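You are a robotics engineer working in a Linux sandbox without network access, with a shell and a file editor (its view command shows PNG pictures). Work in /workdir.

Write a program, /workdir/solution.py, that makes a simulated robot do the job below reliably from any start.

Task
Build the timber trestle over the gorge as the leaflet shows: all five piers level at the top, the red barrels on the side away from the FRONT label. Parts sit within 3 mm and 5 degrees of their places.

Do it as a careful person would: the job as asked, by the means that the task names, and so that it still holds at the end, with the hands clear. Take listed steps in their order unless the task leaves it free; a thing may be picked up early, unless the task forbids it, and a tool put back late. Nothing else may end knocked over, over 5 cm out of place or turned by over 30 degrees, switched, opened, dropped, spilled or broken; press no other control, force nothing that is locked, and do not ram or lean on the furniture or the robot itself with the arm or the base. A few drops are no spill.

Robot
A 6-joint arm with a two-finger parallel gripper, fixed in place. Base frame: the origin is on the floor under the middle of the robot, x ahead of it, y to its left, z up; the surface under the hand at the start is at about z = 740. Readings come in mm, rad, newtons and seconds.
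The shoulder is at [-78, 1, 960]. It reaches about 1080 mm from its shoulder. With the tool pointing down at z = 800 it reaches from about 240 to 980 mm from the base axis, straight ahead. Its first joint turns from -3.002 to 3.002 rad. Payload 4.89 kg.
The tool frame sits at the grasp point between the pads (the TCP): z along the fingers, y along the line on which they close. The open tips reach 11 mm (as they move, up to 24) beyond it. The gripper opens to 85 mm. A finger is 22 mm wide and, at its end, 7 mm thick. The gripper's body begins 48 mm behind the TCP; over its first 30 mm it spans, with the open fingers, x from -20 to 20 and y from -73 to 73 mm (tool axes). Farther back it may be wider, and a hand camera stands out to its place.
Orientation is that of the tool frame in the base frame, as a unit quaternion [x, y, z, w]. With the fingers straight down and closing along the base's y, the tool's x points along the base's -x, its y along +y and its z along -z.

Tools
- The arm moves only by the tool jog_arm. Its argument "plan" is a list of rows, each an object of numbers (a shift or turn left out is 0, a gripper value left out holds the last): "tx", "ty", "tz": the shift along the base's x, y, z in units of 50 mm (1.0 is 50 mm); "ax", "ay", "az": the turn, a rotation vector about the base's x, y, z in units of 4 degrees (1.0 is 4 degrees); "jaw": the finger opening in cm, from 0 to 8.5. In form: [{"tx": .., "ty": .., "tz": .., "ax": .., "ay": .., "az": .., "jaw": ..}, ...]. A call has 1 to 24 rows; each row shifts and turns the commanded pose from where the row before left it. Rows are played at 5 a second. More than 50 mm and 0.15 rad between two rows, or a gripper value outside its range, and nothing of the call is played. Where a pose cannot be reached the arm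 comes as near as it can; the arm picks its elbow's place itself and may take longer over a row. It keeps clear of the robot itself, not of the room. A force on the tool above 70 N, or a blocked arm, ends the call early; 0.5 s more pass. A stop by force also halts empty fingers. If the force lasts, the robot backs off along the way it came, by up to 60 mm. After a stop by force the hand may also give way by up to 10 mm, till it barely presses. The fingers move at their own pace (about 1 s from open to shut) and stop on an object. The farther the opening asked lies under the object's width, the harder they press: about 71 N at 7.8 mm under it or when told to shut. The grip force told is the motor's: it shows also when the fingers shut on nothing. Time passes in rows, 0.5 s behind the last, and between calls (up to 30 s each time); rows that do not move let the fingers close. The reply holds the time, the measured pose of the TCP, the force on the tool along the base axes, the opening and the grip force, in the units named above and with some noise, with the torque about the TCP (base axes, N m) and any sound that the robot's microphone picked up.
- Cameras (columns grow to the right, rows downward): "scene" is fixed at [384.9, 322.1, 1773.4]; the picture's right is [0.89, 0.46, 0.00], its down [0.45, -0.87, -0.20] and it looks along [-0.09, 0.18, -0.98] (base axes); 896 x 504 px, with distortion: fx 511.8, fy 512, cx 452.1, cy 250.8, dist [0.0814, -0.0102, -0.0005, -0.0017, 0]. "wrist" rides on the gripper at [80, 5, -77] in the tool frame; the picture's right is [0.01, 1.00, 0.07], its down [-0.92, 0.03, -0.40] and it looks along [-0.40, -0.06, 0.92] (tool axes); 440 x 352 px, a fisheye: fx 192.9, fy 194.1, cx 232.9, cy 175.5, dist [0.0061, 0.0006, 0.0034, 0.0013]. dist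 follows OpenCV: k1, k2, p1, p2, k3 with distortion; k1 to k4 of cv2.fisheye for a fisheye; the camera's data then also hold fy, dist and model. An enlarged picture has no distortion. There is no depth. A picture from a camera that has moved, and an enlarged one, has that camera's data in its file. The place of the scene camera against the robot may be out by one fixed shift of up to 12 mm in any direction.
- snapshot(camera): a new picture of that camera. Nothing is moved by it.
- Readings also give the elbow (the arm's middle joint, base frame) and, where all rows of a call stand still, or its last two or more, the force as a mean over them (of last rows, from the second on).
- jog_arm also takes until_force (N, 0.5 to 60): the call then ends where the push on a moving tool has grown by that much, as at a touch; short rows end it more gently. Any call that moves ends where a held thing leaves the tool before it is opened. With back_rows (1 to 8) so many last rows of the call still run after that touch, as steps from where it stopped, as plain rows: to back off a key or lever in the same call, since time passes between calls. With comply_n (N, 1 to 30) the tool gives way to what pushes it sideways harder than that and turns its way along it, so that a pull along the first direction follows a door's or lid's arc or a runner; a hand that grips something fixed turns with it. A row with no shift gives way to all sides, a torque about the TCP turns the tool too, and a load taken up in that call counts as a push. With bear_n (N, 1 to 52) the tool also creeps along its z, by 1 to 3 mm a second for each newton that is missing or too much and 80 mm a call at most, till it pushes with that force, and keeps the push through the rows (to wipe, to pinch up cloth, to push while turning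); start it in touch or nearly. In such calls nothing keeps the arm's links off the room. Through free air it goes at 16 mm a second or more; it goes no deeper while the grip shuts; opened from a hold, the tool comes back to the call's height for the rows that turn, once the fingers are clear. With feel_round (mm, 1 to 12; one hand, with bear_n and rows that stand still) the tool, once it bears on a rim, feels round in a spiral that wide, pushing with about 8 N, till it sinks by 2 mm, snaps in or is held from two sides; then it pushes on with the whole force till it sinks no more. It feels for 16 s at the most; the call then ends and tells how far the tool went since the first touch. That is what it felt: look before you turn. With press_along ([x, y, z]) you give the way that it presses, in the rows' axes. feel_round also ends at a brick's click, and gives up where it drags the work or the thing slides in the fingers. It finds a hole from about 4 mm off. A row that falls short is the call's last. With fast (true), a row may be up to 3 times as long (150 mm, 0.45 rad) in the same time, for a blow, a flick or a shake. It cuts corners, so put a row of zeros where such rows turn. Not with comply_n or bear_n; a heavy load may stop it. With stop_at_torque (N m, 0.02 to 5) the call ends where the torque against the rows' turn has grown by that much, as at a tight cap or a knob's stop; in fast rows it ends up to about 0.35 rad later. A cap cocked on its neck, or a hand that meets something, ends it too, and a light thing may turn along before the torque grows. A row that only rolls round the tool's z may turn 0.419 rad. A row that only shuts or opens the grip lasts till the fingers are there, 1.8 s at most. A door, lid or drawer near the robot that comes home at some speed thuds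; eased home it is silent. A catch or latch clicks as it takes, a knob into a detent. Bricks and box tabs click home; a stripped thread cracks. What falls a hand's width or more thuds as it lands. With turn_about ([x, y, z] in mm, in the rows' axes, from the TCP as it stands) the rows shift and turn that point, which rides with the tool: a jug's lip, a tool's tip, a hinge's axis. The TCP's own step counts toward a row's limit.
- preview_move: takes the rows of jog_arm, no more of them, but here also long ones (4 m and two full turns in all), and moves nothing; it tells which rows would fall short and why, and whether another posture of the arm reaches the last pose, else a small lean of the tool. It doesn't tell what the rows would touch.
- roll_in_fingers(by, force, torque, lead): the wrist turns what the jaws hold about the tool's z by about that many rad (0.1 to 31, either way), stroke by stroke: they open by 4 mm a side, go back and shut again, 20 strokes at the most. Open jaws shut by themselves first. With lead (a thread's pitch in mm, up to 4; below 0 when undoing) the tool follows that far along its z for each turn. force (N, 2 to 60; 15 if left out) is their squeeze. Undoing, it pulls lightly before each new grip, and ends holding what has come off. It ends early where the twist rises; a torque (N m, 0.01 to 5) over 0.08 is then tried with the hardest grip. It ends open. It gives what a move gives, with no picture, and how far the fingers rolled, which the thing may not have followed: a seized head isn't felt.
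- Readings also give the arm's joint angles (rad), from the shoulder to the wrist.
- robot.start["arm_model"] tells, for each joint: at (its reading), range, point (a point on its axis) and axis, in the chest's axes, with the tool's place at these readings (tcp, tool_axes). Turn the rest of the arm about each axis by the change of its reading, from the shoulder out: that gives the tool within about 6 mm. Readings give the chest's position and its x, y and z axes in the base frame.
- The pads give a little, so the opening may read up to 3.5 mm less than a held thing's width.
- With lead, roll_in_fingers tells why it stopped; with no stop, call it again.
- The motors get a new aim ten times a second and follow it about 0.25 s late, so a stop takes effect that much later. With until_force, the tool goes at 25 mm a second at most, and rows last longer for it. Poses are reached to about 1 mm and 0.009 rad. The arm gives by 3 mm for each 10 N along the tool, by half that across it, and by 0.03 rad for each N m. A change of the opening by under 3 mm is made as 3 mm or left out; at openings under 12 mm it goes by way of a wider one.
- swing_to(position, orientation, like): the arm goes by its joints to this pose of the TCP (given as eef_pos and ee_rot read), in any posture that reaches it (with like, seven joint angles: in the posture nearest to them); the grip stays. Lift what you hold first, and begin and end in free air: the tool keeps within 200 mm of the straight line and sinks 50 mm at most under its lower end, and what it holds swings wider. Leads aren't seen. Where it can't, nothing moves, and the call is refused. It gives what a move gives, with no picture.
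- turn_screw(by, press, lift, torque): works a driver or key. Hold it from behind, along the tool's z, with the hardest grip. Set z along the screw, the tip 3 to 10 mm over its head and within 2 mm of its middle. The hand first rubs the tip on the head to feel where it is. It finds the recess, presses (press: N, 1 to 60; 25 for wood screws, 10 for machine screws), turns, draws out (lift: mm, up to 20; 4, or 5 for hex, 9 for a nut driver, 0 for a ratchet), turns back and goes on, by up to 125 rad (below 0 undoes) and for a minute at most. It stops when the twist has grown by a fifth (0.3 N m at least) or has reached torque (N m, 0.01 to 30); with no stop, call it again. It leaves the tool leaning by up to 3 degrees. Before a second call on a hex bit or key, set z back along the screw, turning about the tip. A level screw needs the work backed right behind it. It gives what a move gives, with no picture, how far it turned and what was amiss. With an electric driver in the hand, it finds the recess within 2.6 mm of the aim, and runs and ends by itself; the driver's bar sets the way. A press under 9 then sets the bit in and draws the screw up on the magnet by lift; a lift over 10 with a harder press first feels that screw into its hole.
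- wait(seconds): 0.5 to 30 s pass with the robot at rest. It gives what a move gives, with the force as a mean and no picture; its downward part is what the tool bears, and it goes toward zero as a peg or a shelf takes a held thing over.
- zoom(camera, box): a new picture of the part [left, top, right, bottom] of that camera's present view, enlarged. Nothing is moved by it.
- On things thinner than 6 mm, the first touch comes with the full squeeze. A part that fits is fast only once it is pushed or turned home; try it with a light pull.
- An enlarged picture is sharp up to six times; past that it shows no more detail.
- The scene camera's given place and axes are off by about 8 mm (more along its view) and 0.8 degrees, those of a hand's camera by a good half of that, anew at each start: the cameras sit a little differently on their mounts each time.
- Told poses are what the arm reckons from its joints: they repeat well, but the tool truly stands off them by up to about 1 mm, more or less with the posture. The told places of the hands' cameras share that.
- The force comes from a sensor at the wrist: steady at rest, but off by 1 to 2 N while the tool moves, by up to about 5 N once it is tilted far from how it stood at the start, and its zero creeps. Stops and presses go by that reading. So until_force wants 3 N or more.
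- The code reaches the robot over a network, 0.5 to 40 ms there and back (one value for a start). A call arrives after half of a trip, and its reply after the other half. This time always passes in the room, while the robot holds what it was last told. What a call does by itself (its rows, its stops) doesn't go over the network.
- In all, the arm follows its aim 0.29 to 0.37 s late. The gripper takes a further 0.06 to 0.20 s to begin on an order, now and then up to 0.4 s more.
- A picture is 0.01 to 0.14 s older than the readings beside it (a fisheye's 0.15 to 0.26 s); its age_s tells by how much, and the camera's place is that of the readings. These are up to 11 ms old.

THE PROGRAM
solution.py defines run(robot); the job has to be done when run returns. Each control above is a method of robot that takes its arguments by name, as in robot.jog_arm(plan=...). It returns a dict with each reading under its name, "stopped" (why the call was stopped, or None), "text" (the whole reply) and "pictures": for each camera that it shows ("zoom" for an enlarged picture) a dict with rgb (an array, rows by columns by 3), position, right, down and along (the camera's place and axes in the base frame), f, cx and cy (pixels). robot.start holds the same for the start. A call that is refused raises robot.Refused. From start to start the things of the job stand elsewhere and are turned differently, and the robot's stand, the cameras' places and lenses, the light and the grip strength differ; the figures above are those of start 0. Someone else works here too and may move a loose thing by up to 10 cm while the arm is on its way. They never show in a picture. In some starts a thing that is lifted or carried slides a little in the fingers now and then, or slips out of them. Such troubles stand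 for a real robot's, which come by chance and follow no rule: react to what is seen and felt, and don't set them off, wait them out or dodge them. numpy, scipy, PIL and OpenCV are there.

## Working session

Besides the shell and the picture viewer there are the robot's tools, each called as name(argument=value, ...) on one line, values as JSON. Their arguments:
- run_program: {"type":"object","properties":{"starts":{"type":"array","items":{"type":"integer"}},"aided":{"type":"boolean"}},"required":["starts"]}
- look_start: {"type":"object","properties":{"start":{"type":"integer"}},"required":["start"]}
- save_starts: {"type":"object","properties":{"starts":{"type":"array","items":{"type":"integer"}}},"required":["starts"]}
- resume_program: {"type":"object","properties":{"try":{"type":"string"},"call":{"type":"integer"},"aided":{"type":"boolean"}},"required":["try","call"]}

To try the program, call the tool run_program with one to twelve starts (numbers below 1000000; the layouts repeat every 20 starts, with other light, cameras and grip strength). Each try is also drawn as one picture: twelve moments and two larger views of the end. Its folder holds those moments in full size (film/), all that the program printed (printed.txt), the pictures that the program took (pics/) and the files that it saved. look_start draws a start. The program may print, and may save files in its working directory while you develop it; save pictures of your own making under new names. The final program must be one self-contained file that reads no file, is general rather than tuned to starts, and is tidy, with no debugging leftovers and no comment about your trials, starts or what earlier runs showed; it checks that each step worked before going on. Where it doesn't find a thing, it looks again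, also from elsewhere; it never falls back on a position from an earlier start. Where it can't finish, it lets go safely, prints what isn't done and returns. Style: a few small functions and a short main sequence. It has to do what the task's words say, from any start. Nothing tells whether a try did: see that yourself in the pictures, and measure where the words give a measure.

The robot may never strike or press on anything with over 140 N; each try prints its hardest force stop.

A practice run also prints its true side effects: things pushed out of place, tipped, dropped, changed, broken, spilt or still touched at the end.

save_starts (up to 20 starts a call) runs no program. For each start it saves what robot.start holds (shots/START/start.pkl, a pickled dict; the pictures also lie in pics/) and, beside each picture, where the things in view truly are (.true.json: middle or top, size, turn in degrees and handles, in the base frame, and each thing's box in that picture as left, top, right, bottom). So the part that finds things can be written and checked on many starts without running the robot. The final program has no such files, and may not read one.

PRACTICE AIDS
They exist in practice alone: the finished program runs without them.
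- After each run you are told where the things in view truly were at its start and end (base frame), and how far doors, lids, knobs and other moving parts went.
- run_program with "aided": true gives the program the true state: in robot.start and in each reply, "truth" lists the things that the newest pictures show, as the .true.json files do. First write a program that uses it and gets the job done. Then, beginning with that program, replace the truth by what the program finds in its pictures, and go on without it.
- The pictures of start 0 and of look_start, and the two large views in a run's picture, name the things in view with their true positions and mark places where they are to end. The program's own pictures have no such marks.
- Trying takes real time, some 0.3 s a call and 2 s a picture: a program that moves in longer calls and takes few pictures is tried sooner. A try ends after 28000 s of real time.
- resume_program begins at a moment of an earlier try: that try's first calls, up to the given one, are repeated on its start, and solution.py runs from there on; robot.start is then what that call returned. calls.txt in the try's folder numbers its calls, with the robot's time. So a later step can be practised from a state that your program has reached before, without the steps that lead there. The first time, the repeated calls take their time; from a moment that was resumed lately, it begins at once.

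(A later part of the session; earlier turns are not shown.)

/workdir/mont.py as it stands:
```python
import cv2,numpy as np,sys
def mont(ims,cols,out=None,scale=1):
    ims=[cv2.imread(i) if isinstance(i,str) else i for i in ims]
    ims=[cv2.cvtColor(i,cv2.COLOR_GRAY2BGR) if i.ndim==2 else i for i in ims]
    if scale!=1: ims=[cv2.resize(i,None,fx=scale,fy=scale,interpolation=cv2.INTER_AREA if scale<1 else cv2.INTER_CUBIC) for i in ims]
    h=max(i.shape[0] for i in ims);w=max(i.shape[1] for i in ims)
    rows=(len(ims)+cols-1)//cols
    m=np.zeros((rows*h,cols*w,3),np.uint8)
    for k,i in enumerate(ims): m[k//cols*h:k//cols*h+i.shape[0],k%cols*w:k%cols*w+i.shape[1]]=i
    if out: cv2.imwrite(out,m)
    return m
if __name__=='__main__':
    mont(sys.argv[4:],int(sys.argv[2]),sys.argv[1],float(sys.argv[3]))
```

View /workdir/v/a.png

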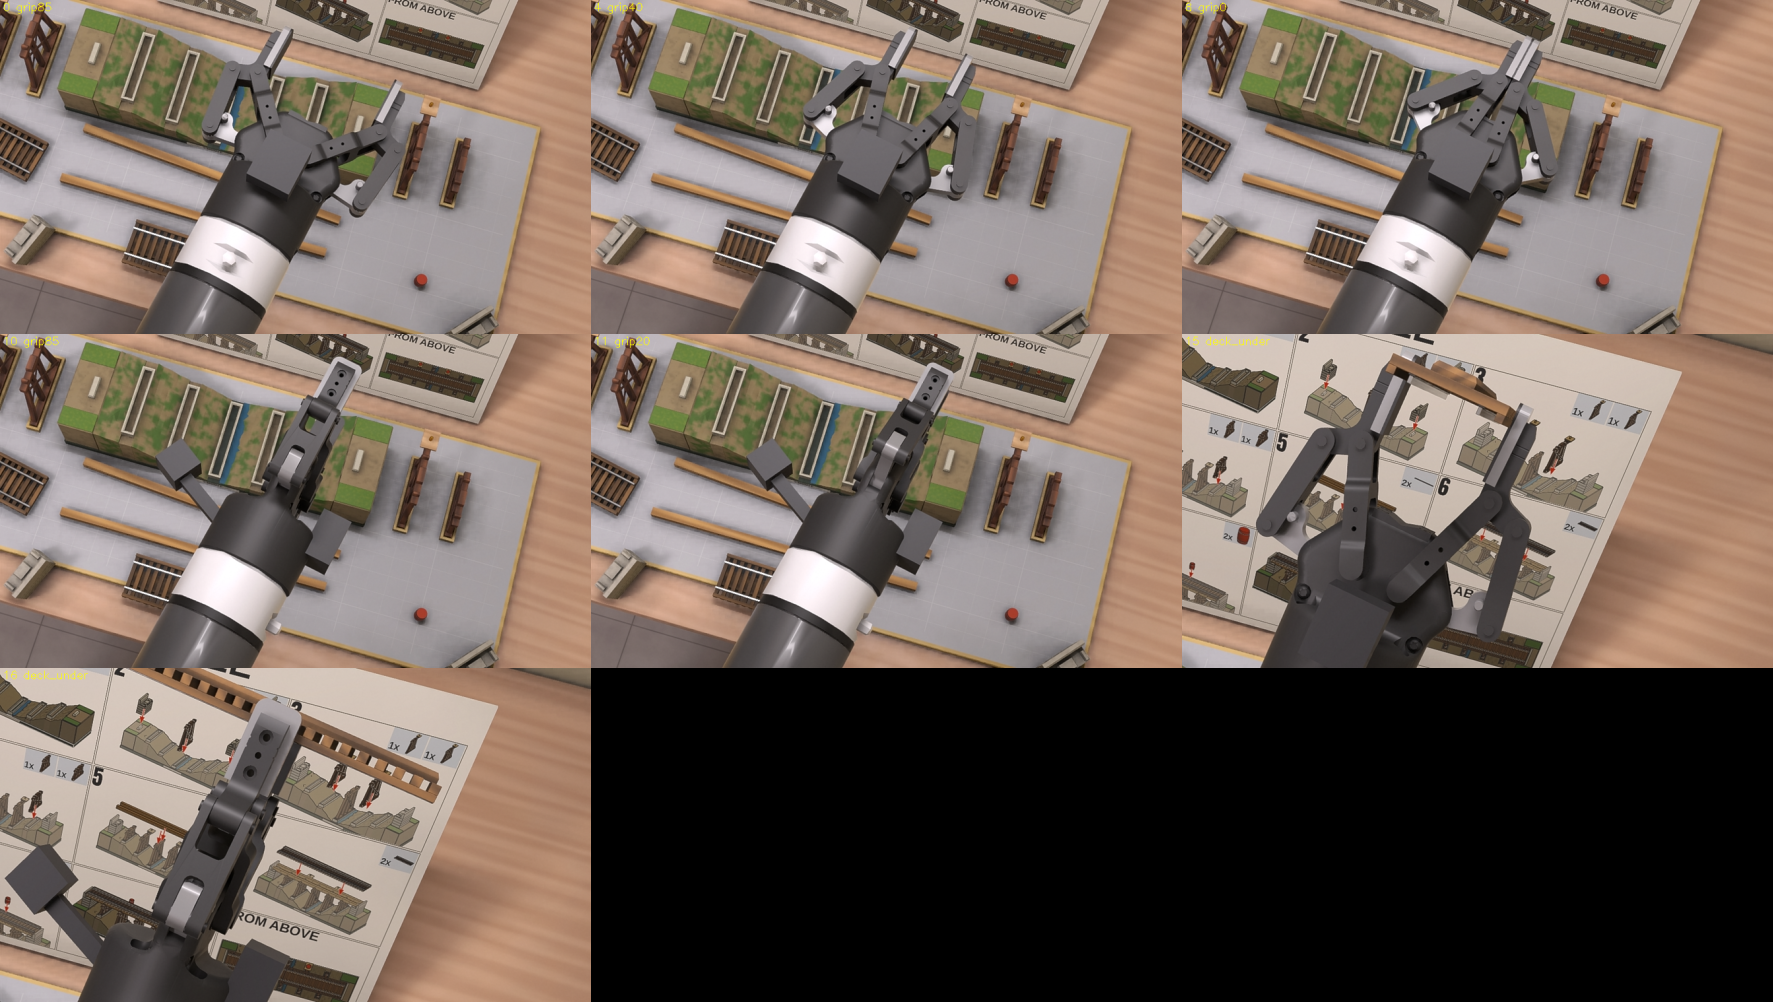

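View /workdir/v/b.png

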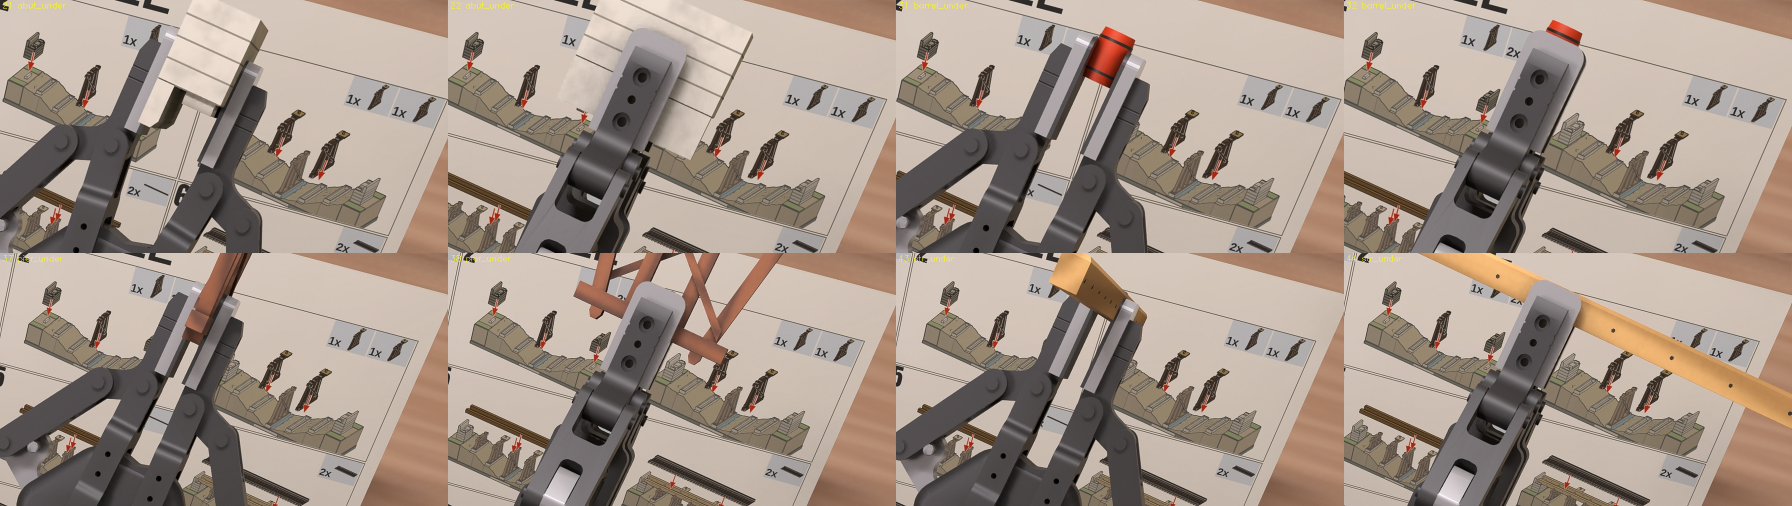

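View /workdir/v/c.png

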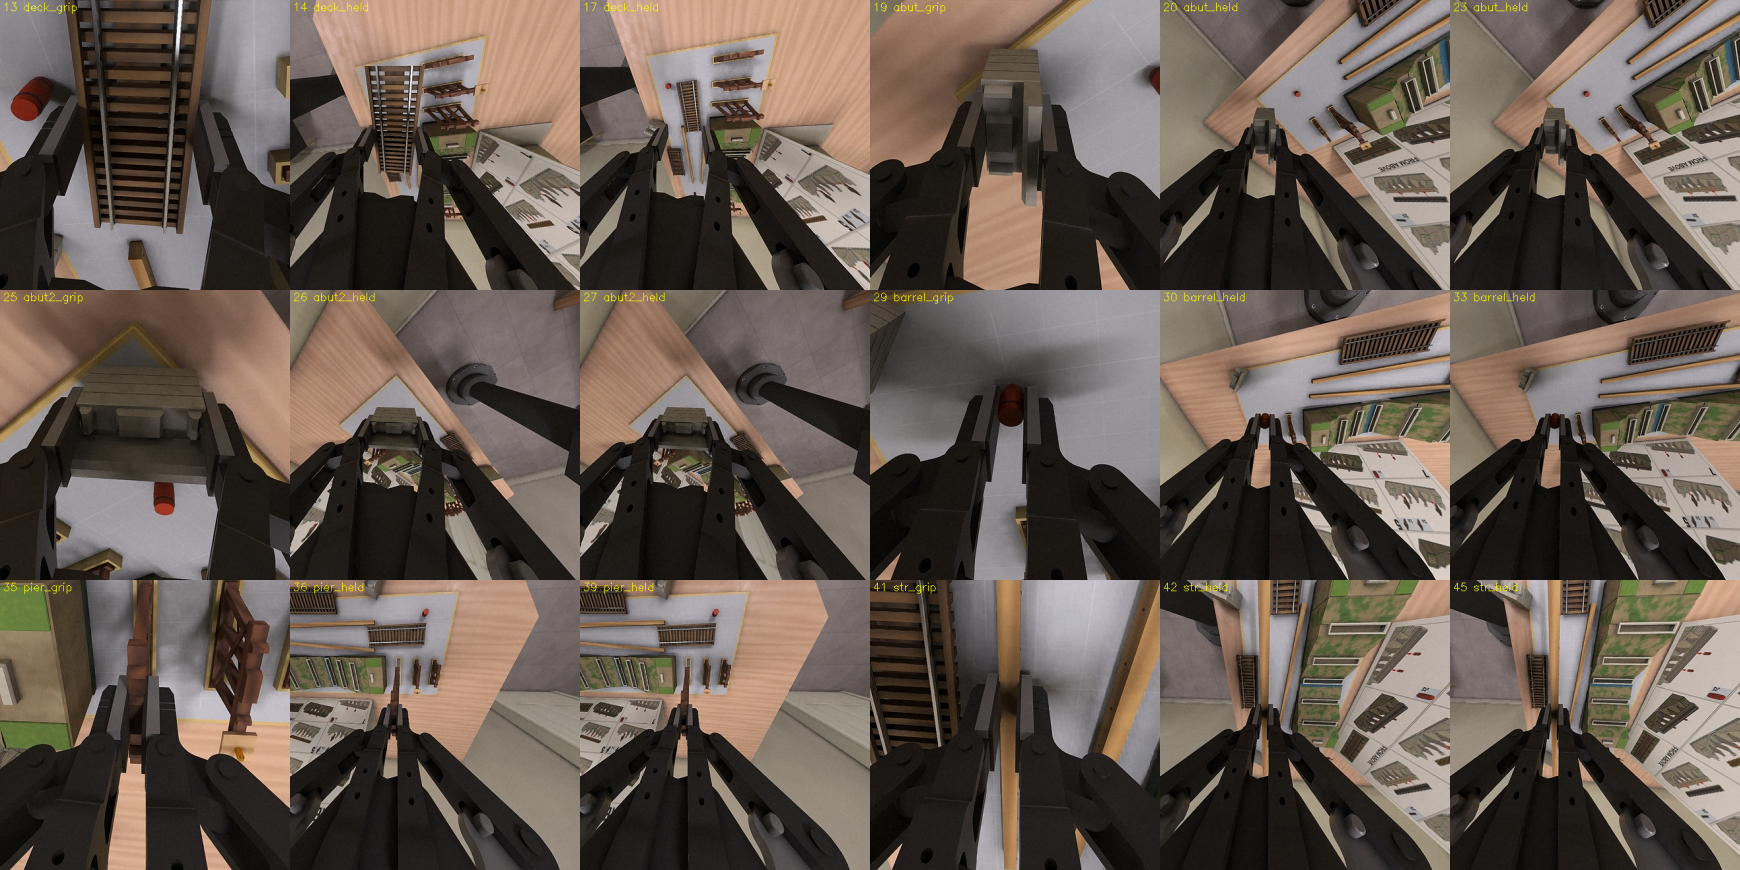

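```bash
cd /workdir; cat > t1.py <<'E'
import pickle,cv2,numpy as np
from mont import mont
L=pickle.load(open('runs/007_start0/log.pkl','rb'))
def same(i,ref):
    c=L[i]['pic'];r=L[ref]['pic']; k=r['f']/c['f']*1.6
    M=np.array([[k,0,(r['cx']-220)*1.6+110-k*c['cx']],[0,k,(r['cy']-150)*1.6+220-k*c['cy']]])
    return cv2.warpAffine(c['rgb'][:,:,::-1].copy(),M,(220,440),flags=cv2.INTER_CUBIC)
ims=[same(i,19) for i in(18,19,20,23)]+[same(i,35) for i in(34,35,36,39)]
mont([np.uint8(255*(i/255)**.6) for i in ims],8,'v/a.png')
for i in (19,20): print(L[i]['box'],{k:v for k,v in L[i]['pic'].items() if k in('f','cx','cy')})
E
python3 t1.py; sed -n 44,66p runs/007_start0/calls.txt | tr '\n' ';'
```

```text
[146.20320099 147.75499786 322.38423494 323.93603181] {'f': 351.6, 'cx': 215.6, 'cy': 62.4}
[102.37178387 102.27231809 366.67474141 352.        ] {'f': 131.1, 'cx': 158.7, 'cy': 158.7}
44 66.2 s jog_arm;45 68.0 s jog_arm;46 69.2 s jog_arm;47 72.8 s jog_arm;48 74.0 s jog_arm;49 75.4 s jog_arm;50 75.5 s zoom;51 77.6 s jog_arm;52 77.7 s zoom;53 78.9 s jog_arm;54 78.9 s zoom;55 81.1 s jog_arm;56 84.9 s jog_arm;57 84.9 s zoom;58 87.9 s jog_arm;59 88.0 s zoom;60 91.0 s jog_arm;61 94.8 s jog_arm;62 97.0 s jog_arm;63 97.0 s zoom;64 98.2 s jog_arm;65 99.9 s jog_arm;66 101.5 s jog_arm;
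```

View /workdir/v/a.png

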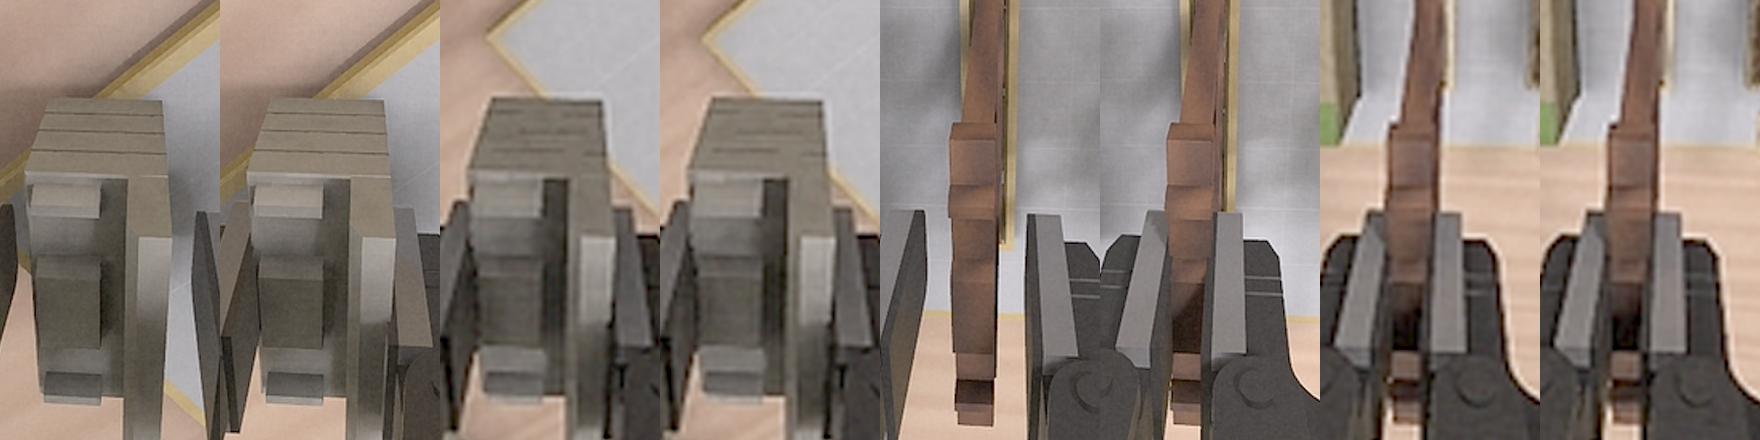

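```bash
cd /workdir; python3 - <<'E'
import json,pickle,numpy as np,cv2
from mont import mont
t=json.load(open('shots/19/pics/000_scene.true.json'))['things']
for x in t:
    if 'pier' in x['name'] or 'gorge' in x['name']: print(x['name'],x['centre'],x['size'],x['yaw'],x['tilt'])
for s in range(20):
    d=pickle.load(open(f'shots/{s}/start.pkl','rb')); m=d['arm_model']; P=np.array(m['point']); A=np.array(m['axis'])
    if s<3: print(s,P[0],np.round([np.linalg.norm(np.cross(P[3]-P[1],A[1])),np.linalg.norm(np.cross(P[4]-P[3],A[1])),(P[5]-P[0])@A[1],(P[6]-P[5])@A[5],(m['tcp']-P[5])@A[6]],1),d['chest position'])
    t=json.load(open(f'shots/{s}/pics/000_scene.true.json'))['things']+json.load(open(f'shots/{s}/pics/000_wrist.true.json'))['things']
    D={x['name']:x for x in t}
    a=np.array(D['tallest timber pier']['centre']); y=np.radians(D['medium timber pier']['yaw']); sc=D['long stringer']['size'][0]/346
    print(s,round(sc,3),P[0],[(round((np.array(D[n+' timber pier']['centre'])-a)[:2]@[np.cos(y),np.sin(y)]/sc),round((D[n+' timber pier']['yaw']-np.degrees(y))%360),D[n+' timber pier']['tilt']) for n in('short','medium','tallest','tall','shortest')],{k:v for k,v in D.get('trestle leaflet',{}).items() if k in('size','tilt','foot_top_z')})
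ims=[]
for s in range(12,20):
    ims.append(pickle.load(open(f'shots/{s}/start.pkl','rb'))['pictures']['scene']['rgb'][:,:,::-1].copy())
mont(ims,3,'v/a.png',.72)
E
```

```text
shortest timber pier [317.0, 800.0, 762.0] [9.0, 79.0, 42.0] -165.0 0
medium timber pier [-244.0, 661.0, 776.0] [19.0, 98.0, 70.0] 15.0 0
tallest timber pier [-187.0, 669.0, 785.0] [9.0, 91.0, 88.0] -165.0 0
tall timber pier [260.0, 791.0, 782.0] [19.0, 100.0, 81.0] 15.0 0
short timber pier [-311.0, 639.0, 768.0] [9.0, 82.0, 53.0] -167.0 0
plaster gorge [37.0, 727.0, 776.0] [378.0, 110.0, 69.0] 15.0 0
0 [60.  0.  0.] [425.  392.  134.  -99.9 242.1] [-0.0, 0.1, 960.1]
0 0.951 [60.  0.  0.] [(-120, 180, 0), (-60, 0, 0), (0, 180, 0), (489, 0, 0), (549, 180, 0)] {}
1 [60.  0.  0.] [ 425.   392.   134.  -100.   242.1] [-0.1, -0.0, 959.9]
1 0.988 [60.  0.  0.] [(-120, 180, 0), (-60, 0, 0), (0, 180, 0), (488, 0, 0), (548, 180, 0)] {}
2 [60.  0.  0.] [ 425.  392.  134. -100.  242.] [-0.1, -0.1, 960.0]
2 0.96 [60.  0.  0.] [(-119, 180, 0), (-60, 0, 0), (0, 180, 0), (489, 0, 0), (549, 180, 0)] {}
3 0.986 [60.  0.  0.] [(-120, 180, 0), (-60, 0, 0), (0, 180, 0), (490, 0, 0), (549, 180, 0)] {}
4 0.951 [60.  0.  0.] [(-120, 180, 0), (-60, 0, 0), (0, 180, 0), (488, 0, 0), (548, 180, 0)] {}
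5 0.968 [60.  0.  0.] [(-119, 180, 0), (-59, 0, 0), (0, 180, 0), (489, 0, 0), (548, 180, 0)] {}
6 0.98 [60.  0.  0.] [(-119, 180, 0), (-59, 0, 0), (0, 180, 0), (489, 0, 0), (548, 180, 0)] {}
7 0.931 [60.  0.  0.] [(-120, 180, 0), (-60, 0, 0), (0, 180, 0), (489, 0, 0), (549, 180, 0)] {}
8 0.962 [60.  0.  0.] [(-119, 180, 0), (-59, 0, 0), (0, 180, 0), (489, 0, 0), (549, 180, 0)] {}
9 0.931 [60.  0.  0.] [(-120, 180, 0), (-60, 0, 0), (0, 180, 0), (489, 0, 0), (550, 180, 0)] {}
10 0.98 [60.  0.  0.] [(-119, 180, 0), (-60, 360, 0), (0, 180, 0), (489, 360, 0), (549, 180, 0)] {}
11 0.977 [60.  0.  0.] [(-120, 180, 0), (-61, 0, 0), (0, 180, 0), (487, 0, 0), (548, 180, 0)] {}
12 0.934 [60.  0.  0.] [(-120, 180, 0), (-61, 0, 0), (0, 180, 0), (488, 0, 0), (548, 180, 0)] {}
13 0.942 [60.  0.  0.] [(-119, 180, 0), (-60, 360, 0), (0, 180, 0), (489, 360, 0), (549, 180, 0)] {}
14 0.977 [60.  0.  0.] [(-120, 180, 0), (-60, 0, 0), (0, 180, 0), (489, 0, 0), (549, 180, 0)] {}
15 0.928 [60.  0.  0.] [(-120, 180, 0), (-60, 0, 0), (0, 180, 0), (488, 0, 0), (548, 180, 0)] {'size': [420.0, 193.0, 265.0], 'tilt': 0, 'foot_top_z': [740.0, 1005.0]}
16 0.948 [60.  0.  0.] [(-120, 180, 0), (-60, 0, 0), (0, 180, 0), (490, 0, 0), (550, 180, 0)] {}
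17 0.991 [60.  0.  0.] [(-120, 180, 0), (-60, 0, 0), (0, 180, 0), (488, 0, 0), (549, 180, 0)] {}
18 0.968 [60.  0.  0.] [(-120, 180, 0), (-60, 0, 0), (0, 180, 0), (489, 0, 0), (550, 180, 0)] {'size': [420.0, 193.0, 265.0], 'tilt': 0, 'foot_top_z': [745.0, 1011.0]}
19 0.948 [60.  0.  0.] [(-135, 178, 0), (-60, 0, 0), (0, 180, 0), (489, 0, 0), (549, 180, 0)] {}
```

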